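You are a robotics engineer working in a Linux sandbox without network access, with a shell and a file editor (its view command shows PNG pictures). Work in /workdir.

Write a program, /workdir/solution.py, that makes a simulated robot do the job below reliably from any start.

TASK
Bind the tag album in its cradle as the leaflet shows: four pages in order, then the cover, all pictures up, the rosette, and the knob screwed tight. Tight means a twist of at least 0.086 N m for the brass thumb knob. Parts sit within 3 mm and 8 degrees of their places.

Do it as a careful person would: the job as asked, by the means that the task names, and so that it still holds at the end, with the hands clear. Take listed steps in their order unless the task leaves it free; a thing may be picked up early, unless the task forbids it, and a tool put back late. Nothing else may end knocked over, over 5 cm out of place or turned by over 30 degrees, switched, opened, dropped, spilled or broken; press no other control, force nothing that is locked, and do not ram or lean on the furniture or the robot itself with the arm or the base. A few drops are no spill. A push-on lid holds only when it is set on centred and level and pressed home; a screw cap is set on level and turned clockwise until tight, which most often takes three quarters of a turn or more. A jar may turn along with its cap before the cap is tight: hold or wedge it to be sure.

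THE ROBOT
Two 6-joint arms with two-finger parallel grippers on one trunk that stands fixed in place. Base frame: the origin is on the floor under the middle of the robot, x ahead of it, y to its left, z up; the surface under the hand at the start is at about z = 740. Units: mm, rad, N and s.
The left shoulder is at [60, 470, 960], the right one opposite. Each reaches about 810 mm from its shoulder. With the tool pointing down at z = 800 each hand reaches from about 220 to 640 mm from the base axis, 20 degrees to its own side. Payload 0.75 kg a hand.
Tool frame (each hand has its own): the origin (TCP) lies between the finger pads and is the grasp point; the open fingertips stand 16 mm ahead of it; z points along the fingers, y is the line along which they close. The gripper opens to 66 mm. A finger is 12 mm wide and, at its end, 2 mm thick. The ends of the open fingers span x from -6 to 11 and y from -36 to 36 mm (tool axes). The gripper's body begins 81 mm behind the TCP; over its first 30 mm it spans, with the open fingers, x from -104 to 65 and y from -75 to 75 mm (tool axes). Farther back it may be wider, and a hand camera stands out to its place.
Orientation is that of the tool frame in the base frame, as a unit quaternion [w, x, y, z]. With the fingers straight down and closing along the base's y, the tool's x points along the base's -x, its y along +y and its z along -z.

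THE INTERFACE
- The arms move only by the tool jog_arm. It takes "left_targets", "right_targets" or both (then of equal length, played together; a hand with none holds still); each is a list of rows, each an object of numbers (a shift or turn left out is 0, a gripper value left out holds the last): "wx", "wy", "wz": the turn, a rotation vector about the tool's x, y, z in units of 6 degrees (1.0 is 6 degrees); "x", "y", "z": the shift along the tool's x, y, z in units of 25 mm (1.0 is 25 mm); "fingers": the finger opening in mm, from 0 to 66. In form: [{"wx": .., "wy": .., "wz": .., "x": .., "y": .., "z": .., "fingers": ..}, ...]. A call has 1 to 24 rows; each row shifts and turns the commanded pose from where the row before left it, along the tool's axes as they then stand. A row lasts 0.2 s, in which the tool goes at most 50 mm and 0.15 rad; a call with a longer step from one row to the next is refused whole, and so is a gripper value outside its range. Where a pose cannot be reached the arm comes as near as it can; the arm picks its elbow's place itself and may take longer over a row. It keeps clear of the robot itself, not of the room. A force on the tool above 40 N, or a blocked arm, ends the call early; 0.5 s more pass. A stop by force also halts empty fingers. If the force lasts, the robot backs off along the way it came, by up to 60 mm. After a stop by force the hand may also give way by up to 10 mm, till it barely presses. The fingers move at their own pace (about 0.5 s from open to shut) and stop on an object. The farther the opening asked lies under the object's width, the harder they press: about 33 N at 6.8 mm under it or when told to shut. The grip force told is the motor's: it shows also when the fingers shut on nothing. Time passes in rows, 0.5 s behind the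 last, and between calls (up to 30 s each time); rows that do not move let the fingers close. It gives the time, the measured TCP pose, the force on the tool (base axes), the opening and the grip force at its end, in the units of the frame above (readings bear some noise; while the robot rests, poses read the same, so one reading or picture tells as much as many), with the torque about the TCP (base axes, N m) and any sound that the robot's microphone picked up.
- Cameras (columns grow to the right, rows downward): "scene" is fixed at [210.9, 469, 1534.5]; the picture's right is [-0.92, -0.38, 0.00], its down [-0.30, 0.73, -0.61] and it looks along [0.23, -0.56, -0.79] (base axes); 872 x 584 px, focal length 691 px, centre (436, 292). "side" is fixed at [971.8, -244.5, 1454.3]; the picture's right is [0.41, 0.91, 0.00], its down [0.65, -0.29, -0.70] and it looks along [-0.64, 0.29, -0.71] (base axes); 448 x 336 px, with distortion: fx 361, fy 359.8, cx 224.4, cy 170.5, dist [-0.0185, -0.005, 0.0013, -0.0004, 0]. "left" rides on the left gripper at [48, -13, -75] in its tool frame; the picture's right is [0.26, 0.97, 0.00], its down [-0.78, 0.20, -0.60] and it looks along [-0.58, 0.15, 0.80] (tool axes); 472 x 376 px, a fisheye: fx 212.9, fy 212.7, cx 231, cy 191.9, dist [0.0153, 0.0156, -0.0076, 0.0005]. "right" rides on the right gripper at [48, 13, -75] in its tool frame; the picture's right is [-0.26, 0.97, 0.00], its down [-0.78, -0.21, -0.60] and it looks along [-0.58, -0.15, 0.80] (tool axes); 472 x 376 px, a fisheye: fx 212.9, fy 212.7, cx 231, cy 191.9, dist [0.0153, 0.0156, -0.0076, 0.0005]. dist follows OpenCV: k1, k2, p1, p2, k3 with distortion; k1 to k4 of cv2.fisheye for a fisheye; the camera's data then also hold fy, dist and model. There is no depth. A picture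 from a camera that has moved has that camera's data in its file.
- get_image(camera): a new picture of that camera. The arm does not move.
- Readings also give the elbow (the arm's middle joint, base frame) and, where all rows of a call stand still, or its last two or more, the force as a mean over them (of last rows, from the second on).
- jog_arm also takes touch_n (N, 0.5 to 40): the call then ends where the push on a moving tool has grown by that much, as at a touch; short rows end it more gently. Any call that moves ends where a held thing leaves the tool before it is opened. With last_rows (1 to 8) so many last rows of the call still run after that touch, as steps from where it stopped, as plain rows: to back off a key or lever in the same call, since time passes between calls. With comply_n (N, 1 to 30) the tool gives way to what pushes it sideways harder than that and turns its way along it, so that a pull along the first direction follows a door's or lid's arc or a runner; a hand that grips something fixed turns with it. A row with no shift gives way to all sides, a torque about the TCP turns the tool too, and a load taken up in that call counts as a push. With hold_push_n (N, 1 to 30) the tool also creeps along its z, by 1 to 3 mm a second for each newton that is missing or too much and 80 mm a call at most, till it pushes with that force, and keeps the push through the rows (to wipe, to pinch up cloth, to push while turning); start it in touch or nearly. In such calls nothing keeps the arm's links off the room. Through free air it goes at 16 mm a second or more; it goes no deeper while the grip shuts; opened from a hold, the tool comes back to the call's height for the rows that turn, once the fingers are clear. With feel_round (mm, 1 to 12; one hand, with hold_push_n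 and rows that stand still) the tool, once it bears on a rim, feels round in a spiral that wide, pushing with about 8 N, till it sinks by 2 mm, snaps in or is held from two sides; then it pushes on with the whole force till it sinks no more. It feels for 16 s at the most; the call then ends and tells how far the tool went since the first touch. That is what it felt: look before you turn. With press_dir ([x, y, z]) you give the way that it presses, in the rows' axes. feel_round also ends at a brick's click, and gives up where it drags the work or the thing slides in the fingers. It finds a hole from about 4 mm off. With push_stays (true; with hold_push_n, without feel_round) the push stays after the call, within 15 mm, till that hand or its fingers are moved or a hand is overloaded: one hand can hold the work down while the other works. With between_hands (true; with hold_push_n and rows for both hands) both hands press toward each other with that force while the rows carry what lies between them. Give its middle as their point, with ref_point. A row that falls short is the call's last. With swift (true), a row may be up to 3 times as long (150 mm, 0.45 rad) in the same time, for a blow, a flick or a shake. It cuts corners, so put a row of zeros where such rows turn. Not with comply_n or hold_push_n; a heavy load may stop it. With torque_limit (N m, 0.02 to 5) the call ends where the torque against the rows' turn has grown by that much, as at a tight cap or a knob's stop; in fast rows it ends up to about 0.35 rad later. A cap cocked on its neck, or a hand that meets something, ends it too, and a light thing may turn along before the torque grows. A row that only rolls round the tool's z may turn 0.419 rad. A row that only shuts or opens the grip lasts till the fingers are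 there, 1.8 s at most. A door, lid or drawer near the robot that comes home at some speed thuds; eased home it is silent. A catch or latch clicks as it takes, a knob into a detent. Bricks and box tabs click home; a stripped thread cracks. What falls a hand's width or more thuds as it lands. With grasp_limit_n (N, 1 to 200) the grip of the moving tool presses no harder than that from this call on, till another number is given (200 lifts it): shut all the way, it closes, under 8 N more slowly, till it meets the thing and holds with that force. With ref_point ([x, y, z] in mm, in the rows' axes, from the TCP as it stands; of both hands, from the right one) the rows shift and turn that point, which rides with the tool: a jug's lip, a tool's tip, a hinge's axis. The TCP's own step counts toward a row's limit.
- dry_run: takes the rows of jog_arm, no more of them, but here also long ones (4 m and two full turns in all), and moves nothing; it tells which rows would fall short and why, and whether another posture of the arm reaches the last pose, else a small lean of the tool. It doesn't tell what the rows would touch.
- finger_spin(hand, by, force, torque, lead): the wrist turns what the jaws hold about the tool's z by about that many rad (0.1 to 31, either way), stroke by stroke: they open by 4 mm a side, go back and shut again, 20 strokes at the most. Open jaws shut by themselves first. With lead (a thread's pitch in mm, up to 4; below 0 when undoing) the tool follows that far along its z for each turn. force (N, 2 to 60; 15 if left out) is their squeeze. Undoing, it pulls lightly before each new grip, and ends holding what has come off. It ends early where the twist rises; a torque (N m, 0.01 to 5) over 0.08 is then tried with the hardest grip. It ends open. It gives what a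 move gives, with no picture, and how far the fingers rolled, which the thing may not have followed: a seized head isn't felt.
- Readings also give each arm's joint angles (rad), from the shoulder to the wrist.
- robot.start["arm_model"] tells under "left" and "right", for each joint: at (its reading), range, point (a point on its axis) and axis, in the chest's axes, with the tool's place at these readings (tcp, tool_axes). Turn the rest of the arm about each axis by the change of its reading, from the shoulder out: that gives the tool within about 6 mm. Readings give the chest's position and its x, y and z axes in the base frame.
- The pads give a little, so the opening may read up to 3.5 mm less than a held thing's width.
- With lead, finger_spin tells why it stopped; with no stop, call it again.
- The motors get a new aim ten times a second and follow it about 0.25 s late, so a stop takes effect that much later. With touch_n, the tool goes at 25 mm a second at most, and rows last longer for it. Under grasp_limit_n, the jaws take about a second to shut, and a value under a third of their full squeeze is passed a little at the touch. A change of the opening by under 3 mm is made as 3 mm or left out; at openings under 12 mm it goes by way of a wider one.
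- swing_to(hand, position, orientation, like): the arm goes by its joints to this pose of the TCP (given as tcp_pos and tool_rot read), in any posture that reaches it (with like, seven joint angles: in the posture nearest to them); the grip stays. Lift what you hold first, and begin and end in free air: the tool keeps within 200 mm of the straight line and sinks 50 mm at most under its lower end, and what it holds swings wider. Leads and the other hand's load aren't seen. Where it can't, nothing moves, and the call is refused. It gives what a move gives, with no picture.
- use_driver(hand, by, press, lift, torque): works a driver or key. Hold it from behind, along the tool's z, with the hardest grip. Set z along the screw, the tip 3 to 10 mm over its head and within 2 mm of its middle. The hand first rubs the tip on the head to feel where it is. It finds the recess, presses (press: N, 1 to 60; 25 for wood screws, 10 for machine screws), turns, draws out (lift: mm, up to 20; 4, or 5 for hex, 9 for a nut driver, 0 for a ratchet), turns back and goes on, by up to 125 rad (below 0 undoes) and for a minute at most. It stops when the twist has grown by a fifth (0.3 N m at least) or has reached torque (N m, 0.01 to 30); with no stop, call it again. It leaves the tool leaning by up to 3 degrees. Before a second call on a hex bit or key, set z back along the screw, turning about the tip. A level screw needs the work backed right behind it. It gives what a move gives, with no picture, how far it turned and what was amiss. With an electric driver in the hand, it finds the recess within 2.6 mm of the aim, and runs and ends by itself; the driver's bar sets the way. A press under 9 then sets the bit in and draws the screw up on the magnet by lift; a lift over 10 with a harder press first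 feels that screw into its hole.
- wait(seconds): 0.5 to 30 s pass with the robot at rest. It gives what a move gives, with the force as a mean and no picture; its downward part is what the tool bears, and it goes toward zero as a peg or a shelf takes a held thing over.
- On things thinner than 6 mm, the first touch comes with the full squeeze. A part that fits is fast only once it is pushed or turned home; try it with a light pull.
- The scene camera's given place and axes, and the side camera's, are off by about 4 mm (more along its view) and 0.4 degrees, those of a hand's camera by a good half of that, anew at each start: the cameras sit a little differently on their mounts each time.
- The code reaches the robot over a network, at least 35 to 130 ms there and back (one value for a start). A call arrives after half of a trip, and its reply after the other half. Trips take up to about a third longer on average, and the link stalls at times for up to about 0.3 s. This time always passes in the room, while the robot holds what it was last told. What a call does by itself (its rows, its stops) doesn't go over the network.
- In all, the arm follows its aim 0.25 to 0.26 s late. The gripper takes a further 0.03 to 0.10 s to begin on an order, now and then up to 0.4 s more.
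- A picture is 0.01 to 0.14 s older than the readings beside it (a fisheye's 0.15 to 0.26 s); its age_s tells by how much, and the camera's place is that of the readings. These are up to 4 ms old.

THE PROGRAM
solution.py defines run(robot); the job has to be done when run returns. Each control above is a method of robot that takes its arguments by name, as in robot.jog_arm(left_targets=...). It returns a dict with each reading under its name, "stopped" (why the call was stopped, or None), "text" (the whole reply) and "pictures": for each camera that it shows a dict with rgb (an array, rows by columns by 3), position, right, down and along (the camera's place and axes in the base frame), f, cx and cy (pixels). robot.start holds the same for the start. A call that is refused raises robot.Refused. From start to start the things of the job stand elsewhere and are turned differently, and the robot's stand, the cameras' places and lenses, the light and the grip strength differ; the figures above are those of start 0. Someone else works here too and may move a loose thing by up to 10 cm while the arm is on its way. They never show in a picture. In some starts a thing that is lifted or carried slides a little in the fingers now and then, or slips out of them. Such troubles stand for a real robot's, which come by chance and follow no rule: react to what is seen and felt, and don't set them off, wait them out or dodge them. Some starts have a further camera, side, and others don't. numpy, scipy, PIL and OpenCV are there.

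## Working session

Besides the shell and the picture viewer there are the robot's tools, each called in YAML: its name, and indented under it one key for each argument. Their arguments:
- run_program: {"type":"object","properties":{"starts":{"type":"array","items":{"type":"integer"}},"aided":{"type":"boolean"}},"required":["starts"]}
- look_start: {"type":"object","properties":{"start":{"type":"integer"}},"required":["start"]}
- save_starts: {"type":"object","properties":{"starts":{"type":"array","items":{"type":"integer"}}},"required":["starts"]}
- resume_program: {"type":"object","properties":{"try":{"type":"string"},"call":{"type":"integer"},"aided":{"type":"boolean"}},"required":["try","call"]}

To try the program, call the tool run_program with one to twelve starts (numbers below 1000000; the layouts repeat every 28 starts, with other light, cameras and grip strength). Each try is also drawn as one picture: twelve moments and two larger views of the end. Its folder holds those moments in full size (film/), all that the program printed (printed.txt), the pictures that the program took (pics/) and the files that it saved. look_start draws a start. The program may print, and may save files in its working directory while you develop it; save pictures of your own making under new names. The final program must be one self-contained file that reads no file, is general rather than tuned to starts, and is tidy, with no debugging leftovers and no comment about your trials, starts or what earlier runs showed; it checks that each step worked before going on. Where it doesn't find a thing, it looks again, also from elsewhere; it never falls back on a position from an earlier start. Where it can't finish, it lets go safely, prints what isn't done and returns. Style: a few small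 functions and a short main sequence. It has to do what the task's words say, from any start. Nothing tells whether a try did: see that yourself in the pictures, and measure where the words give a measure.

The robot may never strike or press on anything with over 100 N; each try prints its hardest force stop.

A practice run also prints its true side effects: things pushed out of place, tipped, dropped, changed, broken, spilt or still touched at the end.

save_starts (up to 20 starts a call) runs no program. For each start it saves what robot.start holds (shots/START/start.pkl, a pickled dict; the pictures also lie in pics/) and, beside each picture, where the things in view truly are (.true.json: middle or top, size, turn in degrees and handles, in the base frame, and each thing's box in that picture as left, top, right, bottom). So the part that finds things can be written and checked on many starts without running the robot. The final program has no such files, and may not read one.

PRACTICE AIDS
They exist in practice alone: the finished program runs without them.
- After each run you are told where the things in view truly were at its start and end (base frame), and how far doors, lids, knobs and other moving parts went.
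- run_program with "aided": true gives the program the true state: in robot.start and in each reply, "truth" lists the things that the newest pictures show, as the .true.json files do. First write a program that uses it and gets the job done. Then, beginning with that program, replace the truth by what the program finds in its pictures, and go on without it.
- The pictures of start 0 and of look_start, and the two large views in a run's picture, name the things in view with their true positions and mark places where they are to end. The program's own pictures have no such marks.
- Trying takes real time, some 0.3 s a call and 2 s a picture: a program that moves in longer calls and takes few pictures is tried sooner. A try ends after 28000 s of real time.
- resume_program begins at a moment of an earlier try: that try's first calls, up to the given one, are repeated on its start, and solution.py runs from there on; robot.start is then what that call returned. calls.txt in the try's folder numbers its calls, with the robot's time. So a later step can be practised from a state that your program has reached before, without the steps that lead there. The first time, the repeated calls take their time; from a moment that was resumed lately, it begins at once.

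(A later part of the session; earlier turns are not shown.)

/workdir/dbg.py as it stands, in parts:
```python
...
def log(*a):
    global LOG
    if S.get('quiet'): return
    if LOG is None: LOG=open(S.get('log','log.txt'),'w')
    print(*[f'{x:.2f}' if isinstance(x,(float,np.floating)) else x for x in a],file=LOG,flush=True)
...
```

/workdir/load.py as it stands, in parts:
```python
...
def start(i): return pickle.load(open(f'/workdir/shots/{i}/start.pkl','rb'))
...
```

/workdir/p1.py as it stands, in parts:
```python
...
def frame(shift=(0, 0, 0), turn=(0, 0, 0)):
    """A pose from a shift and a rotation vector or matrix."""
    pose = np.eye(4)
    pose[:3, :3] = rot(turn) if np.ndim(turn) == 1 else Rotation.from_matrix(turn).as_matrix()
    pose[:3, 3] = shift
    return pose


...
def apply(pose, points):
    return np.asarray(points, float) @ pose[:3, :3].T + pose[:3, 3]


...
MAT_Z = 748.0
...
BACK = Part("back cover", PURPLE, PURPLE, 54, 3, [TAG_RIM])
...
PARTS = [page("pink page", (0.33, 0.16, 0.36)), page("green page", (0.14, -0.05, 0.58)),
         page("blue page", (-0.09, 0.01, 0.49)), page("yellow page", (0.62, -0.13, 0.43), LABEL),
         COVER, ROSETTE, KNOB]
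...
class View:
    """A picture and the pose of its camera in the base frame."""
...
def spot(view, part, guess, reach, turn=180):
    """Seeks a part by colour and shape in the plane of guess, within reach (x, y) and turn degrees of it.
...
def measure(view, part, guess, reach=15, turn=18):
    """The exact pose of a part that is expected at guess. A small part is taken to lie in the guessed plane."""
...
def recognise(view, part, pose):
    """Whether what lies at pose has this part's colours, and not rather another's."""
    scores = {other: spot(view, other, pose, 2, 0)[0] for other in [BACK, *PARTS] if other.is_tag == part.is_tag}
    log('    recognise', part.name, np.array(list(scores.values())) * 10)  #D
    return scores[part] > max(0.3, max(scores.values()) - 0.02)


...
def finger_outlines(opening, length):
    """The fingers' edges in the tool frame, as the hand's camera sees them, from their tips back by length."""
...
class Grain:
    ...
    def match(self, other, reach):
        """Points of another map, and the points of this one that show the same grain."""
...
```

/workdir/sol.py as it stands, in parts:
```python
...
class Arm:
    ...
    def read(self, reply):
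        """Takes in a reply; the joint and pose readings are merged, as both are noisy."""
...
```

```bash
cd /workdir && cat dbg.py build.py lg.sh t23.py; ls runs
```

```text
import pickle, numpy as np, cv2
from numpy.linalg import inv
np.set_printoptions(precision=1,suppress=True,linewidth=250)
LOG=None; N=[0]; CALLS=[0]; S={}
def log(*a):
    global LOG
    if S.get('quiet'): return
    if LOG is None: LOG=open(S.get('log','log.txt'),'w')
    print(*[f'{x:.2f}' if isinstance(x,(float,np.floating)) else x for x in a],file=LOG,flush=True)
def six(p,ref=None):
    from scipy.spatial.transform import Rotation
    p=p if ref is None else inv(ref)@p; return np.r_[p[:3,3],np.degrees(Rotation.from_matrix(p[:3,:3]).as_rotvec())]
def mark(v,pose,part):
    if not hasattr(v,'n'): return
    if not hasattr(v,'im'):
        v.im=cv2.resize(v.lens['rgb'],None,fx=3,fy=3,interpolation=cv2.INTER_CUBIC)
    for p in v.pixels(pose,np.vstack([o[0] for o in part.outlines])): cv2.circle(v.im,tuple(np.int32((p+.5)*3*4)),5,(255,0,0),-1,shift=2)
    cv2.imwrite(f'm{v.n:03d}.jpg',v.im[...,::-1])
def tru(robot,*names):
    if 'truth' not in robot.start: return
    r=robot.get_image(camera='scene'); log('        T',*[(t['name'][6:15],t['centre'],t['yaw'],t['tilt']) for t in r['truth'] if any(n.split()[0] in t['name'] for n in names)])
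def checkpoint(robot,name,bench):
    arms=[{a:b for a,b in x.__dict__.items() if a not in('robot','reply')} for x in bench.arms]
    for a in arms:
        if a.get('grain') is not None: a['grain']=dict(a['grain'].__dict__)
    d=dict(arms=arms,board=bench.board,top=bench.top.name,slider=bench.slider and bench.slider.side,slid=bench.slid)
    pickle.dump(d,open(f'cp_{name.split()[0]}.pkl','wb')); log('checkpoint',name,'call',CALLS[0])
def instrument(g):
    Arm=g['Arm']; look=Arm.look
    def look2(s):
        v=look(s); N[0]+=1; v.n=N[0]
        pickle.dump(dict(pic=v.lens,pose=v.pose,tool=s.pose,opening=s.opening,side=s.side,board=s.board),open(f'v{v.n:03d}.pkl','wb')); return v
    Arm.look=look2
class Counting:
    def __init__(s,r): s._r=r
    def __getattr__(s,n):
        f=getattr(s._r,n)
        if n in('jog_arm','get_image','wait'):
            def g(*a,**k):
                CALLS[0]+=1; r=f(*a,**k)
                if r.get('stopped') and 'torque grew' not in r['stopped']: log('!! STOP',r['stopped'][:120])
                for l in r['text'].split('\n'):
                    if any(w in l for w in('sound','heard','thud','crack','click')): log('!! SOUND',l[:120])
                return r
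            return g
        return f
def restore(g,robot,run,name):
    d=pickle.load(open(f'/workdir/runs/{run}/cp_{name}.pkl','rb')); arms=[]
    for x in d['arms']:
        a=g['Arm'].__new__(g['Arm']); a.__dict__.update(x); a.robot=robot; a.reply=robot.start
        if x.get('grain') is not None: a.grain=g['Grain'].__new__(g['Grain']); a.grain.__dict__.update(x['grain'])
        arms.append(a)
    b=g['Bench'].__new__(g['Bench']); b.robot=robot; b.arms=tuple(arms); b.board=d['board']; b.slid=d['slid']; b.threader=None
    b.top=[p for p in [g['BACK']]+g['PARTS'] if p.name==d['top']][0]; b.slider=d['slider'] and arms[d['slider']=='right']
    return b
import sys,re
s=open('p1.py').read()+open('p2.py').read()
if sys.argv[1:2]==['final']:
    s=''.join(l for l in s.splitlines(True) if not l.rstrip().endswith('#D'))
    open('solution.py','w').write(s)
else:
    s=s.replace("import cv2\n","import sys; sys.path.insert(0,'/workdir')\nfrom dbg import log,six,mark,tru,checkpoint,instrument,Counting,restore\nimport cv2\n",1)
    open('sol.py','w').write(s)
    s+="\ninstrument(globals())\n"
    if len(sys.argv)>1: s+=open(sys.argv[1]).read()
    s+="\n_run=run\ndef run(robot): _run(Counting(robot))\n"
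    open('solution.py','w').write(s)
#!/bin/bash
# lg.sh RUN [sed range] : compact log
grep -v "^    grain\|^    move\|^    measure\|crowding\|^checkpoint" runs/$1/log.txt | sed -e 's/  */ /g' -e 's/\[ /[/g' -e 's/ \]/]/g' -e 's/\.0\b//g' | sed -n "${2:-p}" | cut -c1-${3:-230}
import re,glob,pickle,dbg
dbg.S['quiet']=1
from sol import *
np.set_printoptions(precision=2,suppress=True,linewidth=200)
N={p.name:p for p in PARTS}; R={}
for f in sorted(glob.glob('runs/0[12][90]_start*/log.txt')):
    L=open(f).read().split('\n')
    for a,b in zip(L,L[1:]):
        m=re.match(r'    measure (.*) v(\d+) ',b)
        if m and a.startswith('  find') and m[1] in N:
            d=pickle.load(open(f.replace('log.txt',f'v{int(m[2]):03d}.pkl'),'rb')); v=View(d['pic'],d['pose'],[apply(d['tool'],p) for p,_ in finger_outlines(d['opening'],80)]); p=N[m[1]]
            sc,r=spot(v,p,frame(d['tool'][:3,3]*(1,1,0)+(0,0,MAT_Z+12)),40)
            try: P=measure(v,p,r)
            except Trouble: print('fail',f,m[2],m[1]); continue
            s={o:spot(v,o,P,2,0)[0] for o in [BACK,*PARTS] if o.is_tag==p.is_tag}; me=s.pop(p)
            R.setdefault(p.name,[]).append((me,me-max(s.values()),norm(gap(r,P)[:2])))
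for n,r in R.items(): r=np.array(r); print(n,len(r),'score',np.sort(r[:,0])[[0,1,len(r)//2]],'margin',np.sort(r[:,1])[[0,1,len(r)//2]],'rough err',r[:,2].max())
002_start0
003_start0
003_start3
004_start13
004_start7
004_start8
004_start9
005_start13
005_start7
006_start7
007_start10
007_start7
008_start10
008_start7
009_start10
009_start7
010_start10
010_start13
011_start13
012_start13
013_start13
014_start13
015_start13
016_start5
017_start11
017_start5
018_start10
018_start13
018_start17
019_start0
019_start10
019_start11
019_start17
019_start5
020_start0
020_start11
020_start17
020_start5
```

```bash
cd /workdir && python3 - <<'E'
s=open('p1.py').read()
s=s.replace('''    scores = {other: spot(view, other, pose, 2, 0)[0] for other in [BACK, *PARTS] if other.is_tag == part.is_tag}
''','''    scores = {other: spot(view, other, pose, 2, 0)[0] for other in PARTS if other.is_tag == part.is_tag}
''').replace("return scores[part] > max(0.3, max(scores.values()) - 0.02)","return scores[part] > max(0.25, max(scores.values()) - 0.1)")
open('p1.py','w').write(s)
E
python3 build.py; cat > t24.py <<'E'
import re,glob,pickle,dbg
dbg.S['quiet']=1
from sol import *
np.set_printoptions(precision=2,suppress=True,linewidth=200)
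N={p.name:p for p in PARTS}; R={}
for f in sorted(glob.glob('runs/0[12][90]_start*/log.txt')):
    L=open(f).read().split('\n')
    for a,b in zip(L,L[1:]):
        m=re.match(r'    measure (.*) v(\d+) ',b)
        if m and a.startswith('  find') and m[1] in N:
            d=pickle.load(open(f.replace('log.txt',f'v{int(m[2]):03d}.pkl'),'rb')); v=View(d['pic'],d['pose'],[apply(d['tool'],p) for p,_ in finger_outlines(d['opening'],80)]); p=N[m[1]]
            sc,r=spot(v,p,frame(d['tool'][:3,3]*(1,1,0)+(0,0,MAT_Z+12)),40)
            try: P=measure(v,p,r)
            except Trouble: print('fail',f,m[2],m[1]); continue
            s={o:spot(v,o,P,2,0)[0] for o in PARTS if o.is_tag==p.is_tag}
            print(f[5:17],m[2],m[1],np.array(list(s.values())))
E
python3 t24.py
```

```text
019_start10/ 5 pink page [0.84 0.07 0.05 0.07 0.21]
019_start10/ 12 green page [0.11 0.7  0.05 0.44 0.05]
019_start10/ 22 blue page [0.06 0.08 0.69 0.05 0.05]
019_start10/ 32 yellow page [0.19 0.34 0.03 0.75 0.03]
019_start10/ 47 yellow page [0.26 0.49 0.02 0.46 0.08]
019_start10/ 65 yellow page [ 0.14  0.23 -0.03  0.62  0.  ]
019_start10/ 72 front cover [0.39 0.14 0.1  0.12 0.72]
019_start11/ 13 pink page [0.86 0.07 0.05 0.07 0.22]
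019_start11/ 29 green page [0.06 0.69 0.   0.39 0.02]
019_start11/ 50 green page [ 0.03  0.7  -0.04  0.38 -0.01]
019_start11/ 71 green page [ 0.07  0.65 -0.01  0.19  0.04]
019_start11/ 75 green page [ 0.06  0.66 -0.02  0.2   0.04]
019_start11/ 78 green page [ 0.04  0.65 -0.02  0.21  0.02]
019_start17/ 5 pink page [0.88 0.07 0.05 0.07 0.24]
019_start17/ 15 green page [ 0.03  0.72 -0.02  0.37  0.  ]
019_start17/ 24 blue page [0.3  0.3  0.68 0.28 0.27]
019_start17/ 31 yellow page [ 0.23  0.33 -0.02  0.77  0.02]
019_start17/ 38 front cover [0.38 0.06 0.02 0.05 0.73]
019_start17/ 52 front cover [ 0.2   0.03 -0.01  0.04  0.46]
019_start17/ 56 front cover [ 0.2   0.02 -0.01  0.04  0.45]
019_start17/ 59 front cover [ 0.2   0.03 -0.02  0.04  0.46]
019_start17/ 61 front cover [ 0.21  0.02 -0.01  0.04  0.46]
```

run_program:
  starts: [1,2,4,7,14,17]
  aided: true

```text
start 1: the program ran to its end; ended at 328 s after 269 calls; force stops 0; side effects: none; picture: runs/021_start1/film.png
truly, at the start (base frame, mm): pink tag page middle [389.0, -305.0, 759.0], turned -90.0 degrees; green tag page middle [564.0, 75.0, 759.0], turned -90.0 degrees; blue tag page middle [524.0, -305.0, 759.0], turned -90.0 degrees; yellow tag page middle [364.0, 75.0, 759.0], turned -90.0 degrees; album front cover middle [464.0, 75.0, 759.0], turned -90.0 degrees; rosette washer middle [394.0, -175.0, 759.0], turned -90.0 degrees; brass thumb knob middle [367.0, -71.0, 753.0], turned -21.0 degrees; album back cover middle [494.0, -115.0, 774.0], turned -90.0 degrees; album project board middle [464.0, -115.0, 762.0], turned -90.0 degrees
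truly, at the end (base frame, mm): pink tag page middle [443.0, 24.0, 764.0], turned -90.0 degrees; green tag page middle [443.0, 24.0, 767.0], turned -90.0 degrees; blue tag page middle [443.0, 24.0, 769.0], turned -90.0 degrees; yellow tag page middle [317.0, 213.0, 759.0], turned -91.0 degrees; album front cover middle [416.0, 213.0, 759.0], turned -91.0 degrees; rosette washer middle [345.0, -37.0, 759.0], turned -90.0 degrees; brass thumb knob middle [318.0, 68.0, 753.0], turned -21.0 degrees; album back cover middle [444.0, 24.0, 774.0], turned -90.0 degrees; album project board middle [414.0, 24.0, 762.0], turned -90.0 degrees; album leaflet middle [777.0, -97.0, 873.0], turned -84.0 degrees
Trouble: the board does not slide
Trouble: the right arm cannot reach there
Trouble: the right arm cannot reach there
Trouble: the right arm cannot reach there
Trouble: the right arm cannot reach there
Trouble: the right arm cannot reach there
Trouble: the right arm cannot reach there
Trouble: the right arm cannot reach there
Trouble: the right arm cannot reach there
Trouble: the right arm cannot reach there
Trouble: the right arm cannot reach there
Trouble: the right arm cannot reach there
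Trouble: the right arm cannot reach there
Trouble: the right arm cannot reach there
Trouble: the right arm cannot reach there
Trouble: the right arm cannot reach there
Trouble: the right arm cannot reach there
Trouble: the right arm cannot reach there
Trouble: the right arm cannot reach there
Trouble: the right arm cannot reach there
Trouble: the right arm cannot reach there
Trouble: the right arm cannot reach there
Trouble: the right arm cannot reach there
Trouble: the right arm cannot reach there
Trouble: the right arm cannot reach there
Not done: put on the blue page
Not done: put on the yellow page
Not done: put on the front cover
Not done: put on the rosette
Not done: put on the knob
Not done: screw the knob tight
Not done: slide the board back

start 2: the program ran to its end; ended at 865 s after 628 calls; force stops 0; side effects: none; picture: runs/021_start2/film.png
truly, at the start (base frame, mm): pink tag page middle [389.0, -255.0, 759.0], turned -90.0 degrees; green tag page middle [564.0, 125.0, 759.0], turned -90.0 degrees; blue tag page middle [524.0, -255.0, 759.0], turned -90.0 degrees; yellow tag page middle [364.0, 125.0, 759.0], turned -90.0 degrees; album front cover middle [464.0, 125.0, 759.0], turned -90.0 degrees; rosette washer middle [394.0, -125.0, 759.0], turned -90.0 degrees; brass thumb knob middle [432.0, -113.0, 753.0], turned 163.0 degrees; album back cover middle [494.0, -65.0, 774.0], turned -90.0 degrees; album project board middle [464.0, -65.0, 762.0], turned -90.0 degrees
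truly, at the end (base frame, mm): pink tag page middle [488.0, -64.0, 764.0], turned -89.0 degrees; green tag page middle [488.0, -64.0, 767.0], turned -89.0 degrees; blue tag page middle [488.0, -64.0, 769.0], turned -89.0 degrees; yellow tag page middle [488.0, -64.0, 772.0], turned -89.0 degrees; album front cover middle [488.0, -64.0, 774.0], turned -89.0 degrees; rosette washer middle [488.0, -21.0, 777.0], turned -93.0 degrees; brass thumb knob middle [487.0, -20.0, 783.0], turned -130.0 degrees; album back cover middle [488.0, -64.0, 774.0], turned -89.0 degrees; album project board middle [458.0, -64.0, 762.0], turned -90.0 degrees
Trouble: stopped in row 7 (left hand): the held thing left the tool; the commanded pose is now the measured one
Trouble: the yellow page is not on the post

start 4: the program ran to its end; ended at 1074 s after 786 calls; force stops 0; side effects: none; picture: runs/021_start4/film.png
truly, at the start (base frame, mm): pink tag page middle [439.0, -205.0, 759.0], turned -90.0 degrees; green tag page middle [614.0, 175.0, 759.0], turned -90.0 degrees; blue tag page middle [574.0, -205.0, 759.0], turned -90.0 degrees; yellow tag page middle [414.0, 175.0, 759.0], turned -90.0 degrees; album front cover middle [514.0, 175.0, 759.0], turned -90.0 degrees; rosette washer middle [444.0, -75.0, 759.0], turned -90.0 degrees; brass thumb knob middle [435.0, -17.0, 753.0], turned 78.0 degrees; album back cover middle [544.0, -15.0, 774.0], turned -90.0 degrees; album project board middle [514.0, -15.0, 762.0], turned -90.0 degrees
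truly, at the end (base frame, mm): pink tag page middle [534.0, -13.0, 764.0], turned -90.0 degrees; green tag page middle [534.0, -14.0, 767.0], turned -90.0 degrees; blue tag page middle [534.0, -13.0, 769.0], turned -90.0 degrees; yellow tag page middle [534.0, -13.0, 772.0], turned -90.0 degrees; album front cover middle [534.0, -13.0, 774.0], turned -90.0 degrees; rosette washer middle [534.0, 30.0, 777.0], turned -89.0 degrees; brass thumb knob middle [534.0, 31.0, 783.0], turned 51.0 degrees

start 7: the program ran to its end; ended at 885 s after 691 calls; force stops 0; side effects: none; picture: runs/021_start7/film.png
truly, at the start (base frame, mm): pink tag page middle [339.0, -205.0, 759.0], turned -90.0 degrees; green tag page middle [514.0, 175.0, 759.0], turned -90.0 degrees; blue tag page middle [474.0, -205.0, 759.0], turned -90.0 degrees; yellow tag page middle [314.0, 175.0, 759.0], turned -90.0 degrees; album front cover middle [414.0, 175.0, 759.0], turned -90.0 degrees; rosette washer middle [344.0, -75.0, 759.0], turned -90.0 degrees; brass thumb knob middle [388.0, 68.0, 753.0], turned -96.0 degrees; album back cover middle [444.0, -15.0, 774.0], turned -90.0 degrees; album project board middle [414.0, -15.0, 762.0], turned -90.0 degrees
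truly, at the end (base frame, mm): pink tag page middle [412.0, -10.0, 764.0], turned -91.0 degrees; green tag page middle [412.0, -10.0, 767.0], turned -91.0 degrees; blue tag page middle [412.0, -9.0, 769.0], turned -91.0 degrees; yellow tag page middle [412.0, -9.0, 772.0], turned -91.0 degrees; album front cover middle [412.0, -9.0, 774.0], turned -91.0 degrees; rosette washer middle [413.0, 35.0, 777.0], turned -95.0 degrees; brass thumb knob middle [413.0, 35.0, 783.0], turned -123.0 degrees
Trouble: the knob is not where it was expected

start 14: the program ran to its end; ended at 834 s after 604 calls; force stops 0; side effects: none; picture: runs/021_start14/film.png
truly, at the start (base frame, mm): pink tag page middle [439.0, -155.0, 759.0], turned -90.0 degrees; green tag page middle [614.0, 225.0, 759.0], turned -90.0 degrees; blue tag page middle [574.0, -155.0, 759.0], turned -90.0 degrees; yellow tag page middle [414.0, 225.0, 759.0], turned -90.0 degrees; album front cover middle [514.0, 225.0, 759.0], turned -90.0 degrees; rosette washer middle [444.0, -25.0, 759.0], turned -90.0 degrees; brass thumb knob middle [526.0, 124.0, 753.0], turned 138.0 degrees; album project board middle [514.0, 35.0, 762.0], turned -90.0 degrees; album back cover middle [544.0, 35.0, 774.0], turned -90.0 degrees
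truly, at the end (base frame, mm): pink tag page middle [541.0, 34.0, 764.0], turned -91.0 degrees; green tag page middle [541.0, 34.0, 767.0], turned -91.0 degrees; blue tag page middle [541.0, 34.0, 769.0], turned -91.0 degrees; yellow tag page middle [541.0, 34.0, 772.0], turned -91.0 degrees; album front cover middle [541.0, 34.0, 774.0], turned -91.0 degrees; rosette washer middle [541.0, 78.0, 777.0], turned -92.0 degrees; brass thumb knob middle [542.0, 78.0, 783.0], turned 123.0 degrees

start 17: the program ran to its end; ended at 301 s after 196 calls; force stops 0; side effects: none; picture: runs/021_start17/film.png
truly, at the start (base frame, mm): pink tag page middle [339.0, -155.0, 759.0], turned -90.0 degrees; green tag page middle [514.0, 225.0, 759.0], turned -90.0 degrees; blue tag page middle [474.0, -155.0, 759.0], turned -90.0 degrees; yellow tag page middle [314.0, 225.0, 759.0], turned -90.0 degrees; album front cover middle [414.0, 225.0, 759.0], turned -90.0 degrees; rosette washer middle [344.0, -25.0, 759.0], turned -90.0 degrees; brass thumb knob middle [387.0, 54.0, 753.0], turned 45.0 degrees; album back cover middle [444.0, 35.0, 774.0], turned -90.0 degrees; album project board middle [414.0, 35.0, 762.0], turned -90.0 degrees; album leaflet middle [737.0, -47.0, 873.0], turned -107.0 degrees
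truly, at the end (base frame, mm): pink tag page middle [442.0, 33.0, 766.0], turned -89.0 degrees; green tag page middle [512.0, 223.0, 759.0], turned -90.0 degrees; blue tag page middle [472.0, -157.0, 759.0], turned -90.0 degrees; yellow tag page middle [312.0, 223.0, 759.0], turned -90.0 degrees; album front cover middle [412.0, 223.0, 759.0], turned -90.0 degrees; rosette washer middle [342.0, -27.0, 759.0], turned -90.0 degrees; brass thumb knob middle [385.0, 52.0, 753.0], turned 45.0 degrees; album back cover middle [442.0, 33.0, 776.0], turned -90.0 degrees; album project board middle [412.0, 33.0, 762.0], turned -90.0 degrees
Trouble: stopped in row 11 (right hand): the held thing left the tool; the commanded pose is now the measured one
Trouble: the pink page is not on the post
Trouble: the right arm cannot reach there
Trouble: the right arm cannot reach there
Trouble: no hand reaches the pink page
Trouble: the fingers missed the pink page
Trouble: stopped in row 5 (right hand): the held thing left the tool; the commanded pose is now the measured one
Trouble: the right arm cannot reach there
Not done: put on the pink page
Not done: put on the green page
Not done: put on the blue page
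Not done: put on the yellow page
Not done: put on the front cover
Not done: put on the rosette
Not done: put on the knob
Not done: screw the knob tight
```

```bash
cd /workdir; ./lg.sh 021_start1 p 200 | head -120
```

```text
left mount 0.80 [-3. 3.3 4.8 -0. 0. 0.]
right mount 0.79 [3.6 -1.6 0.4 0. 0. -0.]
 find back cover scene 0.82 [0. -78. 15. 0. 0. 0.]
 levelled [-0.3 -0.7 -0.2 0. 0.1 -0.1]
right offsets [9.6 7. -3.8 -1.7 15. -36.4] board [-0.6 4.5 0. -0. 0. -0.3]
 sink | [-0.9 -1.1 15.] [-0.5 -0.5 11.2] [-1.1 -0.7 7.7] [0.6 -0. 4.8] [0.3 0.1 0.4] lag 1.43
 slid [-0.6 15.9 0.] hand [-0.3 0.9 -0.1] [-4.7, -13.3, 6.2] 7.80
 slid [-9.9 43.2 0.] hand [-0.3 1.2 -0.4] [-6.5, -13.5, 10] 7.80
 slid [-16.4 63.1 0.] hand [-0.3 1.9 -1.] [-5.4, -14.8, 9.8] 7.80
 slid [-26.7 85.6 0.] hand [-0.2 2.5 -1.6] [-5.7, -15.2, 9.2] 7.80
 slid [-38.9 110.9 0.] hand [-0.2 3. -2.] [-4.7, -15.7, 9.2] 7.80
 slid [-46.6 123.6 0.] hand [-0.2 3.4 -2.3] [-3.7, -15.3, 9] 7.80
 slid [-55.1 139.2 0.] hand [-0.2 3.6 -2.5] [-5.6, -17.1, 7.2] 7.80
 slid [-60.8 145.2 0.] hand [-0.2 3.6 -2.4] [6.3, 0.4, -5.9] 7.80
 slid [-62.7 145.1 0.] hand [-0.1 3.6 -2.4] [3.1, 3.6, -8.2] 7.80
 slid [-62.5 145. 0.] hand [-0.1 3.6 -2.4] [6.4, 9.6, -6.1] 7.80
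 slid [-62.2 143.4 0.] hand [-0.1 3.6 -2.3] [-2.9, 2, -8.7] 7.80
 slid [-57.7 140.2 0.] hand [-0.1 3.6 -2.3] [-3.1, 0.8, -7.1] 7.80
 slid [-51. 138.2 0.] hand [-0.2 3.5 -2.1] [3.6, 5.5, -8.5] 7.80
 slid [-51.2 138. 0.] hand [-0.3 3.5 -2.1] [5.8, 5.8, -11.4] 7.80
TROUBLE the board does not slide
 find back cover side 0.78 [-50. 142. 15. 0. 0. 0.]
 levelled [0.7 -0. 0.3 -0.1 1.3 -0.1]
left offsets [26.6 6.8 5.4 -90.4 -40.7 14.5] board [10.1 4.2 0. -0. 0. -0.4]
 levelled [-0.4 0.1 0.4 -0. -0.9 0.1]
right offsets [10.8 2.6 1.9 -3.7 13.4 -33.1] board [-3. 1.6 -0. -0. -0. -0.3]
 find pink page side 0.80 [-106. -190. 12. 0. 0. 0.]
 recognise pink page [8.6 3.1 2.9 3.2 4.4]
 sink | [-0.7 -0.4 12.6] [-1. -0.6 8.6] [-0.2 0.8 5.9] [0.1 -1.1 2.4] [-0.4 -0.9 -1.1] lag 0
 grip 53.10 16.30 [-0.8 -0.5 -1.2] depth -5.54
 mouth [-1.8 0.6 62.5] [-1.9 0.1 0.3]
 sink | [0.8 -0.5 5.6] [0.8 -0.6 2.7] [0.4 0.1 0.5] lag 0.30
 mouth [0.5 0.4 45.7] [-2.1 0.3 -0.2]
 centred 1 [0.2 0.3 4.4]
 sink [0.4 0.6 10.2] [0.2 -0.2 6.4] [-0.1 -0.3 4.9] [0.1 -0.1 4.8] [0.1 -0.3 2.] [0.1 0.5 1.1] [-0.7 -0.5 -1.5] lag 1.26
 mouth [-0.8 -0.3 33.] [-2.3 0.6 0.1]
 sink [-0.8 -0.8 5.7] [-0.6 -0.8 3.9] [0.7 1. 3.1] [-0.1 -0.5 -0.5] lag 0
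 seated [-0.7 -0.6 -0.8 0.1 0.4 -0.1] hole [-0.6 -0.6 -0.7] tail [-0.7 -0.6 -0.9]
 T ('ag page', [443, 24, 764], -90, 0) ('back cove', [444, 24, 774], -90, 0)
 recognise pink page [8.2 1.6 1.6 1. 3.7]
===== green page 150.30
 find green page scene 0.74 [74. 184. 12. 0. 0. 0.]
 recognise green page [0.3 7.3 -0.4 3.6 0.]
 sink | [0.6 -0.1 13.1] [-0.6 0.6 8.3] [-0.6 0.9 4.6] [-0.7 -0.8 2.5] [0.2 -0.5 -0.7] lag 0.68
 grip 53.10 17.50 [0.1 -0.2 -1.3] depth -3.80
 mouth [0.6 0.7 71.2] [-1.6 -0.6 0.]
 sink | [-0.5 -0.1 9.6] [-0.6 0.3 7.1] [-0.7 0.4 2.5] [-1.2 1.4 -1.] lag 0
 mouth [-0.5 1.4 44.9] [-1.5 0.1 -0.1]
 centred 3 [0.2 0.3 3.2]
 sink [0.2 0.4 9.] [-0.2 0.8 6.4] [-0.8 1.1 3.7] [0.1 0.1 2.] [0.1 0. -0.] lag 0.77
 mouth [0.2 -0.2 35.1] [-2. 0.2 -0.]
 sink [0.5 -0.6 9.8] [0.2 -0.6 8.] [0.6 -0.4 6.9] [0.1 0.2 4.6] [0.1 -0.2 3.] [0.3 0.2 0.3] lag 1.30
 seated [-0.2 -0.1 -0.4 -0. 0.2 -0.5] hole [0.2 -0.1 -0.4] tail [-0.4 -0.1 -0.3]
 T ('tag page', [444, 23, 767], -91, 0) ('back cove', [444, 23, 774], -90, 0)
 recognise green page [0.2 7.3 -0.1 2.4 -0.]
===== blue page 207.60
 find blue page scene 0.58 [30. -194. 12. 0. 0. 0.]
 find blue page side 0.37 [28. -192. 12. 0. 0. 0.]
 find blue page left 0.46 [42. -186. 12. 0. 0. 0.]
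 find blue page right 0.44 [26. -190. 12. 0. 0. 0.]
 find blue page left 0.24 [-176. 176. 12. 0. 0. 0.]
 find blue page right 0.38 [0. -12. 12. 0. 0. 180.]
 recognise blue page [3.4 3.5 5.8 3.1 3.1]
 sink | [0. 0.4 11.7] [-1.9 -0.8 7.2] [-0.7 -1.2 4.3] [0.3 0.8 0.6] lag 0.41
 grip 53.10 17.10 [1. 0.6 -0.4] depth -5.46
 mouth [0.9 -0.2 67.2] [-2. -0.1 -0.]
 sink | [-1.1 0.1 7.5] [-1.8 -1. 2.8] [0.3 0.1 0.9] lag 0.68
 mouth [0.4 0.3 45.6] [-2.4 -0.1 -0.1]
 centred 2 [0.3 0.2 4.5]
 sink [-0.5 -0.9 9.2] [-0.3 -0.2 6.2] [-0.4 -0.2 5.9] [-0.5 -0. 5.1] [-0.5 -0.9 0.8] lag 0.53
 mouth [-0.7 -0.7 35.1] [-2.7 -0. 0.2]
 sink [-0.5 -0.5 8.1] [-0.4 0.9 5.8] [0.9 1.3 5.] [0.6 0.1 3.1] [0.7 0.1 3.1] [1.1 0.6 2.8] lag 5.02
 seated [0.3 0.1 3.8 4.5 0.2 -0.6] hole [0.7 -0.1 7.3] tail [-0.1 0.2 1.5]
 T ('ag page', [444, 24, 774], -91, 5) ('back cove', [444, 24, 774], -90, 0)
 recognise blue page [2.6 2.6 5.8 2.2 2.3]
 sink | [-1.3 -2. 18.2] [2. 3. 30.1] lag 14.89
 wiggled [2.3 3.4 32.7] [-0.2, 0, 4.6]
TROUBLE the right arm cannot reach there
 seated [0.2 0. 3.9 4.7 -0.1 -0.7] hole [0.8 -0.1 7.5] tail [-0.1 0.1 1.5]
 T ('ag page', [444, 24, 774], -91, 5) ('back cove', [444, 24, 774], -90, 0)
 recognise blue page [1.7 1.7 6.2 1.5 1.6]
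 sink | [-1. -3.5 18.6] [-0.6 0.2 23.1] lag 7.50
 wiggled [-3. 0.7 18.9] [9.5, 12.3, -0.9]
TROUBLE the right arm cannot reach there
TROUBLE the right arm cannot reach there
TROUBLE the right arm cannot reach there
TROUBLE the right arm cannot reach there
TROUBLE the right arm cannot reach there
TROUBLE the right arm cannot reach there
TROUBLE the right arm cannot reach there
TROUBLE the right arm cannot reach there
TROUBLE the right arm cannot reach there
TROUBLE the right arm cannot reach there
TROUBLE the right arm cannot reach there
TROUBLE the right arm cannot reach there
TROUBLE the right arm cannot reach there
TROUBLE the right arm cannot reach there
TROUBLE the right arm cannot reach there
TROUBLE the right arm cannot reach there
TROUBLE the right arm cannot reach there
TROUBLE the right arm cannot reach there
TROUBLE the right arm cannot reach there
TROUBLE the right arm cannot reach there
TROUBLE the right arm cannot reach there
TROUBLE the right arm cannot reach there
TROUBLE the right arm cannot reach there
```

```bash
cd /workdir && ./lg.sh 021_start17 p 220 | head -120
```

```text
left mount 0.78 [1.1 0.6 2.3 -0. 0. 0.]
right mount 0.82 [0.6 2.2 -1.1 0. 0. -0.]
 find back cover scene 0.69 [-44. 84. 15. 0. 0. 3.]
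 levelled [-0.4 0.1 -0.1 -0.1 -0.9 0.1]
left offsets [-15.8 -2.5 11.9 -14.6 -22.6 61.8] board [9.3 2. -0. -0. 0. -0.5]
 levelled [0.7 0.3 0.5 -0.4 -1.4 0.2]
right offsets [-11.6 3.4 5.2 30. 55.4 -0.9] board [-14.6 -8.8 -0. 0. -0. -0.2]
 find pink page scene 0.66 [-110. -186. 12. 0. 0. -6.]
 recognise pink page [8.8 0.7 0.5 0.7 2.3]
 sink | [0. -1. 12.9] [0.3 -0.8 9.6] [0. -0.6 5.8] [0. -0.9 1.6] [-0.9 0.7 -0.2] lag 0
 grip 53.00 15.70 [-1.1 -0.2 -0.8] depth -5.31
!! STOP stopped in row 11 (right hand): the held thing left the tool; the commanded pose is now the measured one
TROUBLE stopped in row 11 (right hand): the held thing left the tool; the commanded pose is now the measured one
 seated [2.3 -4.7 16.4 9.4 20.6 -7.5] hole [9.2 -5.7 22.5] tail [-2.3 -4.1 12.3]
 T ('ag page', [446, 31, 781], -99, 23) ('back cove', [444, 35, 774], -90, 0)
TROUBLE the pink page is not on the post
 find pink page left 0.53 [10. -26. 12. 0. 0. -12.]
 find pink page right 0.68 [-10. 2. 12. 0. 0. -12.]
 recognise pink page [6.5 0. -0.2 0.1 2.1]
 recognise pink page [8.4 0.7 0.7 0.6 2.7]
 sink | [-0.2 -1.3 12.6] [0. -1.3 10.7] [-1.3 -1.9 4.7] [0.8 2.4 4.8] [-1.1 0.3 -0.5] lag 1.80
 grip 53.30 16.20 [-0.6 -0.1 -1.2] depth -27.70
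 mouth [-2.6 -1.9 58.] [-2.6 -0.2 -0.2]
 sink | [-0.2 0.8 16.4] [0.5 -0.1 13.7] [1.1 0.3 12.8] [0.5 -0.1 10.] [1.1 -0.6 8.5] [-1.5 -0.8 1.9] [-1.5 -0.9 0.4] lag 0.35
 mouth [-1. -0.8 45.7] [-2.4 0.9 -0.2]
 centred 5 [-0.2 -0.4 2.4]
 sink [-0.3 -0.5 8.1] [-0.3 -0.9 5.1] [-0.3 -1. 4.7] [-1.4 -0.2 2.2] [-0.1 0.1 0.5] lag 2.11
 mouth [0.2 0.1 35.5] [-2.3 0.7 -0.3]
 sink [0. 0.2 9.7] [0.9 1.5 9.8] [0.9 0.4 7.3] [0.4 0. 5.6] [-0.1 -0.3 4.3] [-0. 0.4 4.3] [-0.1 0.5 2.] [0.1 0.5 -0.7] lag 3.62
 seated [0.2 0.6 7.3 8.1 -0.2 -0.] hole [0.2 0.2 13.4] tail [0.2 0.9 3.1]
 T ('ag page', [444, 36, 772], -90, 8) ('back cove', [445, 36, 774], -90, 0)
 recognise pink page [8.5 1.1 1. 0.9 3.2]
TROUBLE the right arm cannot reach there
 seated [0.2 0.6 7.3 8. -0.2 -0.] hole [0.2 0.2 13.5] tail [0.2 0.9 3.1]
 T ('ag page', [444, 36, 772], -90, 8) ('back cove', [445, 36, 774], -90, 0)
 recognise pink page [8.5 0.5 0.4 0.1 2.4]
TROUBLE the right arm cannot reach there
 find pink page scene 0.69 [8. -20. 12. 0. 0. 168.]
 recognise pink page [7.2 0.3 0.1 0.4 2.5]
 recognise pink page [7.1 0.6 0.5 0.2 2.8]
TROUBLE no hand reaches the pink page
 find pink page side 0.71 [-2. -38. 12. 0. 0. 0.]
 recognise pink page [6.5 0.2 0.1 0.2 2.1]
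 recognise pink page [8.3 2.6 2.4 2. 3.7]
 sink | [-0.7 1. 15.6] [-1. -1.3 9.9] [-0.4 -0.4 7.5] [-0.7 -0.9 1.8] [-1. -0.6 -0.2] lag 0
 grip 0.00 8.50 [-0.8 0.2 -1.2] depth -16.97
TROUBLE the fingers missed the pink page
 find pink page left 0.56 [-6. -8. 12. 0. 0. 24.]
 find pink page right 0.68 [-16. -6. 12. 0. 0. -6.]
 recognise pink page [5.8 0.2 -0.1 0.3 2.7]
 recognise pink page [8.5 0.6 0.5 -0.3 2.6]
 sink | [1.4 0.7 16.8] [0.2 -1.4 10.3] [0.4 -1.1 5.5] [1.9 1.7 5.1] [0.2 0.3 0.7] lag 2.13
 grip 53.60 15.90 [0.1 -0.5 -1.2] depth -9.27
!! STOP stopped in row 5 (right hand): the held thing left the tool; the commanded pose is now the measured one
TROUBLE stopped in row 5 (right hand): the held thing left the tool; the commanded pose is now the measured one
 find pink page right 0.66 [-16. -6. 12. 0. 0. 0.]
 recognise pink page [6.4 0.4 0.2 0.4 2.9]
 recognise pink page [8.4 0.8 0.8 0.3 2.9]
 sink | [-0.7 -1.3 9.1] [-0.9 -1.3 5.9] [2.9 1.8 5.2] [1.2 1. 2.2] [-1.2 0.2 -0.5] lag 3.11
 grip 53.60 15.40 [-0.9 -0.3 -0.8] depth -11.40
TROUBLE the right arm cannot reach there
```

```bash
cd /workdir && grep -n "seated \[ 0.3  0.1  3.8" runs/021_start1/log.txt | head -2; awk '/seated \[ 0.3  0.1  3.8/{f=1} f{print; n++} n>22{exit}' runs/021_start1/log.txt | cut -c1-220; python3 - <<'E'
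import pickle
s=pickle.load(open('shots/0/start.pkl','rb'))
print(s['arm_model']['right'])
E
ls runs/021_start1 | tail -12; tail -30 runs/021_start1/calls.txt | cut -c1-200
```

```text
200:  seated [ 0.3  0.1  3.8  4.5  0.2 -0.6] hole [ 0.7 -0.1  7.3] tail [-0.1  0.2  1.5]
  seated [ 0.3  0.1  3.8  4.5  0.2 -0.6] hole [ 0.7 -0.1  7.3] tail [-0.1  0.2  1.5]
        T ('ag page', [444.0, 24.0, 774.0], -91.0, 5) ('back cove', [444.0, 24.0, 774.0], -90.0, 0)
    recognise blue page [2.6 2.6 5.8 2.2 2.3]
    move [ 0.9  0.3 -0.7] miss [  0.1 -22.9  44.6   4.1 -23.4  -7.2] way 1.00 droop [-34.   28.5] fr [14.   2.5]
    sink | [-1.3 -2.  18.2] [ 2.   3.  30.1] lag 14.89
    wiggled [ 2.3  3.4 32.7] [-0.2, 0.0, 4.6]
TROUBLE the right arm cannot reach there
    move [ 0.5 -4.8 -4.4] miss [  7.8  12.5 -41.2 -12.   29.5  16.4] way -1.00 droop [-27.8   7.8] fr [10.8  2.5]
    grain v48 tiles 237 miss 0.04 [ 0.2 -0.  -0.1  0.   0.  -0. ]
    measure blue page v48 first 0.95 best 0.95 [ 0.2  0.   3.9  4.7 -0.1 -0.7]
  seated [ 0.2  0.   3.9  4.7 -0.1 -0.7] hole [ 0.8 -0.1  7.5] tail [-0.1  0.1  1.5]
        T ('ag page', [444.0, 24.0, 774.0], -91.0, 5) ('back cove', [444.0, 24.0, 774.0], -90.0, 0)
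    recognise blue page [1.7 1.7 6.2 1.5 1.6]
    move [2.7 0.7 5.9] miss [  1.7 -21.8  62.8   5.2 -34.4  -7. ] way 1.00 droop [-38.7  39.2] fr [10.   2.5]
    sink | [-1.  -3.5 18.6] [-0.6  0.2 23.1] lag 7.50
    wiggled [-3.   0.7 18.9] [9.5, 12.3, -0.9]
TROUBLE the right arm cannot reach there
TROUBLE the right arm cannot reach there
TROUBLE the right arm cannot reach there
TROUBLE the right arm cannot reach there
TROUBLE the right arm cannot reach there
TROUBLE the right arm cannot reach there
TROUBLE the right arm cannot reach there
{'at': [0.88366, 0.17244, 0.0, 1.42175, -0.00122, 1.55893, 0.88157], 'range': [[-3.05433, 3.05433], [-1.81514, 1.22173], [0.0, 0.0], [0.03491, 3.10669], [-3.05433, 3.05433], [-1.8326, 2.19911], [-3.05433, 3.05433]], 'point': [[60.0, -470.0, -48.1], [60.0, -470.0, 0.0], [60.0, -470.0, 0.0], [129.9, -384.9, 285.3], [256.7, -230.3, 280.7], [320.1, -153.0, 278.4], [319.4, -154.0, 173.6]], 'axis': [[0.0, 0.0, 1.0], [-0.7731, 0.6343, 0.0], [0.0, 0.0, 0.0], [-0.7731, 0.6343, 0.0], [0.6341, 0.7729, -0.0233], [-0.7731, 0.6343, -0.0011], [-0.0064, -0.0096, -0.9999]], 'slides': [False, False, False, False, False, False, False], 'tcp': [318.9, -154.9, 78.6], 'tool_axes': [[-1.0, -0.0014, 0.0056], [-0.0014, 1.0, -0.0096], [-0.0056, -0.0096, -0.9999]]}
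v037.pkl
v038.pkl
v039.pkl
v040.pkl
v041.pkl
v042.pkl
v043.pkl
v044.pkl
v045.pkl
v046.pkl
v047.pkl
v048.pkl
240 290.6 s jog_arm
241 291.4 s jog_arm
242 291.5 s get_image
243 291.9 s get_image
244 293.9 s jog_arm
245 294.9 s jog_arm
246 295.9 s jog_arm
247 297.2 s jog_arm
248 298.6 s jog_arm
249 300.3 s jog_arm
250 301.1 s jog_arm
251 301.3 s get_image
252 301.7 s get_image
253 303.8 s jog_arm
254 304.8 s jog_arm
255 305.8 s jog_arm
256 309.3 s jog_arm
257 310.7 s jog_arm
258 312.2 s jog_arm
259 313.6 s jog_arm
260 315.0 s jog_arm
261 316.6 s jog_arm
262 318.0 s jog_arm
263 319.4 s jog_arm
264 320.9 s jog_arm
265 322.3 s jog_arm
266 323.8 s jog_arm
267 325.2 s jog_arm
268 326.6 s jog_arm
269 328.1 s jog_arm
```

```bash
cd /workdir && grep -h "slid \[\|TROUBLE\|=====\|offsets" runs/021_start7/log.txt | cut -c1-150; echo; grep -h "slid \[\|TROUBLE\|=====\|offsets" runs/021_start4/log.txt | cut -c1-150
```

```text
right offsets [ -3.7   7.4  -4.5  18.9 -65.8 -10.4] board [11.4  7.   0.  -0.   0.   0.2]
  slid [ 0.5 12.2  0. ] hand [-0.3  0.1  0. ] [-8.1, -17.3, 8.6] 7.60
  slid [-1.5 22.3  0. ] hand [-0.3  0.2 -0. ] [-6.8, -19.1, 10.7] 7.60
  slid [-14.4  40.8   0. ] hand [-0.3  0.4 -0.3] [-3.8, -15.9, 9.9] 7.60
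  slid [-14.5  40.7   0. ] hand [-0.3  0.4 -0.3] [6.9, -6.0, 9.5] 7.60
  slid [-15.6  41.    0. ] hand [-0.3  0.4 -0.3] [4.7, -10.8, 8.5] 7.60
  slid [-16.1  41.2   0. ] hand [-0.2  0.4 -0.3] [9.7, -6.1, 10.6] 7.60
  slid [-16.2  41.3   0. ] hand [-0.2  0.4 -0.3] [7.6, -9.1, 10.5] 7.60
  slid [-16.3  41.3   0. ] hand [-0.3  0.4 -0.3] [13.8, -5.3, 12.7] 7.60
  slid [-16.5  41.8   0. ] hand [-0.2  0.4 -0.3] [15.0, -5.2, 13.3] 7.60
  slid [-16.9  41.9   0. ] hand [-0.2  0.4 -0.3] [12.8, -7.4, 13.2] 7.60
left offsets [-6.4 -0.4  1.7 -6.1  5.4 -6.9] board [-1.4 -1.4 -0.  -0.  -0.   0.1]
right offsets [  3.7  14.9 -17.8  16.3 -64.8  11.3] board [ 4.6  0.4  0.  -0.   0.   0.2]
===== green page 133.00
===== blue page 185.20
===== yellow page 242.80
===== front cover 296.50
===== rosette 345.40
===== knob 399.90
===== knob tight 457.50
TROUBLE the knob is not where it was expected
===== return 844.80
  slid [-15.2  31.8   0. ] hand [ 0.1 -0.7  0.5] [7.8, 17.1, -6.3] 7.60
  slid [-11.5  21.8   0. ] hand [ 0.1 -0.7  0.6] [5.0, 16.3, -4.7] 7.60
  slid [-4.3  3.2  0. ] hand [ 0.  -0.7  0.7] [5.0, 15.6, -4.3] 7.60
  slid [-3.8  2.9  0. ] hand [ 0.  -0.7  0.7] [-13.9, -1.3, 7.0] 7.60
  slid [-2.5  2.4  0. ] hand [ 0.1 -0.7  0.7] [-11.6, -1.0, 9.2] 7.60

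right offsets [-16.3   3.7  -6.6  27.7  -0.7  14.6] board [-10.4  -5.7  -0.   -0.   -0.   -0.1]
  slid [-13.3   0.3   0. ] hand [-0.5  0.8  0. ] [20.3, 5.1, -5.8] 7.80
  slid [-32.7   8.    0. ] hand [-0.4  0.9  0.1] [17.5, 4.7, -4.9] 7.80
  slid [-54.3  18.4   0. ] hand [-0.4  1.   0. ] [18.5, 4.5, -4.5] 7.80
  slid [-80.5  29.9   0. ] hand [-0.4  1.1 -0. ] [17.3, 3.7, -4.2] 7.80
  slid [-96.3  39.3   0. ] hand [-0.3  1.2 -0. ] [15.3, 4.7, -4.1] 7.80
  slid [-112.    46.7    0. ] hand [-0.4  1.3 -0.1] [14.8, 1.5, -2.1] 7.80
left offsets [-30.1   6.9  -8.6  52.2  39.6 -22.6] board [-14.   -1.4  -0.    0.   -0.    0.4]
right offsets [-15.3   6.2 -14.   43.8  10.6 -21.1] board [-11.5  -4.2   0.   -0.   -0.   -0.3]
===== green page 220.50
===== blue page 278.60
===== yellow page 330.30
===== front cover 413.30
===== rosette 466.20
===== knob 528.20
===== knob tight 584.90
===== return 1026.40
  slid [-98.  46.   0.] hand [-0.5  0.2 -0.6] [-17.6, -8.1, 6.5] 7.80
  slid [-79.4  39.7   0. ] hand [-0.7  0.1 -0.5] [-17.0, -7.0, 6.7] 7.80
  slid [-57.   31.5   0. ] hand [-0.7 -0.  -0.5] [-18.6, -4.1, 6.4] 7.80
  slid [-30.6  20.2   0. ] hand [-0.6 -0.2 -0.6] [-19.0, -4.1, 7.0] 7.80
  slid [-13.9  12.    0. ] hand [-0.7 -0.3 -0.7] [-18.3, -3.1, 8.7] 7.80
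  slid [-0.8  3.8  0. ] hand [-0.6 -0.3 -0.7] [-19.7, -2.7, 8.9] 7.80
```

```bash
cd /workdir && ./lg.sh 021_start7 '/===== knob/,$p' 170 | grep -v "^ T" | head -90
```

```text
===== knob 399.90
 find knob scene 0.40 [-32. 27. 12. 0. 0. -0.]
 find knob side 0.77 [-60. 69. 12. 0. 0. -0.]
 recognise knob [3.1 8.8]
 recognise knob [2. 5.7]
 crossing [-55.2 82.6 11.6]
 sink | [-0.1 -0.8 11.5] [0.5 -0.2 8.4] [0. 0.4 4.1] [0.6 -0. 1.2] [1.1 -0.5 1.2] [-0.3 0.1 -0.6] lag 1.13
 grip 17.60 17.60 [0.6 -0.5 -0.7] depth -2.93
 mouth [-2.3 0.2 65.2] [0.2 0.1 -0.2]
 sink | [0.3 -0.2 6.4] [1.3 -1. 5.5] [-0.1 0.5 1.] [-0.1 0.6 0.9] lag 0.87
 mouth [-0.1 0.2 46.2] [0.1 0.5 -0.1]
 centred 5 [-1.2 0.5 3.]
 sink [-0.9 0.3 7.7] [0.4 -0.5 6.7] [0.7 -0.6 4.6] [1. -0.6 3.2] [0.7 -0.4 1.2] [0.7 -0.1 1.1] [0.7 -0.1 1.] [0.7 -0.1 1.] lag 5.29
 mouth [0.6 0.1 36.] [-0. 0.7 0.1]
 recognise knob [1.2 6.7]
 recognise knob [1.7 5.6]
 crossing [0.3 44.4 46.3]
 on post [0.3 0.4 5.5 0. -0. -0.]
===== knob tight 457.50
 sink | [-1.2 -1. 11.2] [1.2 -1.2 10.6] [0.5 -0.8 7.7] [-1.3 1.4 2.4] [1.7 -1. 2.] [1.2 -1.1 1.6] [-0.8 0.7 -2.4] lag 1.41
 arrived [-1.4 0.5 -3.1]
 centred 1 [0.2 -0.1 -2.9]
 stroke 0.13 0.04 False turn 2.99 [0.4 -0.5 -2.7] [0.9 -1.5 30.1] 17.60 31.60
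 sink | [0.3 0.6 11.2] [-0.1 0.1 8.9] [-0.4 0.3 5.7] [-0.1 0.3 2.4] [-0.8 0.8 -0.8] lag 0
 arrived [-0.8 1. -0.9]
 centred 5 [-0. 0.6 -1.3]
 stroke 0.13 0.04 False turn 2.99 [-0.1 -0.1 -1.2] [0.9 -1.4 31.9] 17.30 31.00
 centred 0 [0.4 0.1 -1.3]
 stroke 0.13 0.04 False turn 2.99 [0.4 -0.2 -1.3] [1.2 -1.4 31.5] 17.60 31.20
 sink | [-1. 0.6 11.1] [-1.1 1.4 7.4] [-0.1 0.3 4.7] [-0. 0.1 2.6] [0. 0.1 -1.1] lag 0.06
 arrived [-0.2 0.3 -1.1]
 stroke 0.13 0.04 False turn 2.99 [-0.2 -0.3 -1.4] [0.7 -0.8 31.7] 17.60 30.40
 stroke 0.13 0.04 False turn 2.99 [-0.1 0.7 -2.] [0.6 -0.7 30.8] 17.60 31.50
 sink | [1.8 -0.8 12.1] [0.9 -0.1 8.1] [0.9 -0.4 6.6] [-0. -0.2 2.9] [0. -0. -0.4] lag 0.52
 arrived [0. -0.4 -0.3]
 stroke 0.13 0.04 False turn 2.99 [0.9 0. -0.3] [1. -1.4 32.7] 17.30 30.60
 centred 5 [0.5 -0.4 0.]
 stroke 0.13 0.04 False turn 2.99 [0.8 -0.6 0.1] [1.1 -1.1 33.4] 17.60 31.10
 stroke 0.13 0.04 False turn 2.99 [0. -0.6 -0.9] [1.4 -0.6 32.5] 17.60 31.60
 stroke 0.13 0.04 False turn 2.99 [0.5 0. -0.5] [0.7 -1.3 32.5] 17.30 30.90
 stroke 0.13 0.04 False turn 2.99 [0.5 0.3 -0.4] [0.9 -1.4 32.2] 17.30 31.10
 stroke 0.13 0.04 False turn 2.99 [0.5 0.4 -0.5] [0.6 -1.6 31.9] 17.60 31.00
 stroke 0.13 0.04 False turn 2.99 [0.4 0.1 -1.] [1. -1. 32.1] 17.60 30.50
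 stroke 0.13 0.04 True turn 2.10 [-0.5 -0.1 -1.2] [1.7 -0.7 31.8] 17.30 31.00
 stroke 0.01 0.16 False turn 0.18 [0.8 0.2 -0.9] [2.1 0.7 32.] 17.60 30.90
 stroke 0.01 0.10 True turn 0.04 [0.4 0.3 -1.1] [2. 0.9 32.2] 18.00 31.30
 stroke 0.01 0.16 False turn 0.18 [0.5 -0. -1.2] [2.1 0.8 32.1] 18.00 31.10
 stroke 0.01 0.10 True turn 0.04 [1.4 1. -0.8] [2.7 1.6 32.2] 17.60 31.10
 recognise knob [1.3 6.7]
TROUBLE the knob is not where it was expected
 sink | [1.2 0.1 11.2] [-0.2 -0.4 8.3] [0.3 -0.7 6.3] [0.3 0.3 2.7] [0.5 0.1 1.2] [-0.4 -0.7 0.4] lag 2.12
 arrived [-1. -0.6 0.4]
 stroke 0.13 0.04 True turn 0.02 [-0.4 -0.6 0.4] [0.9 -0.3 33.9] 17.30 31.30
 stroke 0.01 0.16 True turn 0.05 [0.1 -1.1 0.7] [1.3 0.3 33.9] 17.30 31.00
 stroke 0.01 0.10 True turn 0.02 [0.6 -1.2 1.5] [1.2 -0.1 34.9] 17.30 31.10
 centred 3 [-0.2 0.2 0.7]
 stroke 0.01 0.16 True turn 0.07 [-0.2 -0. 0.7] [1.8 0.8 34.3] 17.30 31.10
 stroke 0.01 0.10 True turn 0.04 [0.5 0. 0.9] [1.8 0.5 34.1] 17.30 31.10
 recognise knob [2.2 6.5]
 recognise knob [1.7 6.4]
 crossing [0.6 43.9 40.2]
 on post [0.6 -0.1 -0.6 -0. 0. 0.]
 seated [0.5 0. -0.2 -0.8 1.9 0.] hole [0.5 0. -0.4] tail [0.5 0. 0.3]
 recognise front cover [3.2 0.2 -0.1 -0. 6.4]
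===== return 844.80
 sink | [0.9 1.4 16.8] [2.2 0. 14.6] [0.9 -0.3 10.5] [-0.6 0.5 6.3] [-0.4 0.5 2.3] [0.2 -0.5 0.4] lag 1.88
 slid [-15.2 31.8 0.] hand [0.1 -0.7 0.5] [7.8, 17.1, -6.3] 7.60
 slid [-11.5 21.8 0.] hand [0.1 -0.7 0.6] [5, 16.3, -4.7] 7.60
 slid [-4.3 3.2 0.] hand [0. -0.7 0.7] [5, 15.6, -4.3] 7.60
 slid [-3.8 2.9 0.] hand [0. -0.7 0.7] [-13.9, -1.3, 7] 7.60
 slid [-2.5 2.4 0.] hand [0.1 -0.7 0.7] [-11.6, -1, 9.2] 7.60
```

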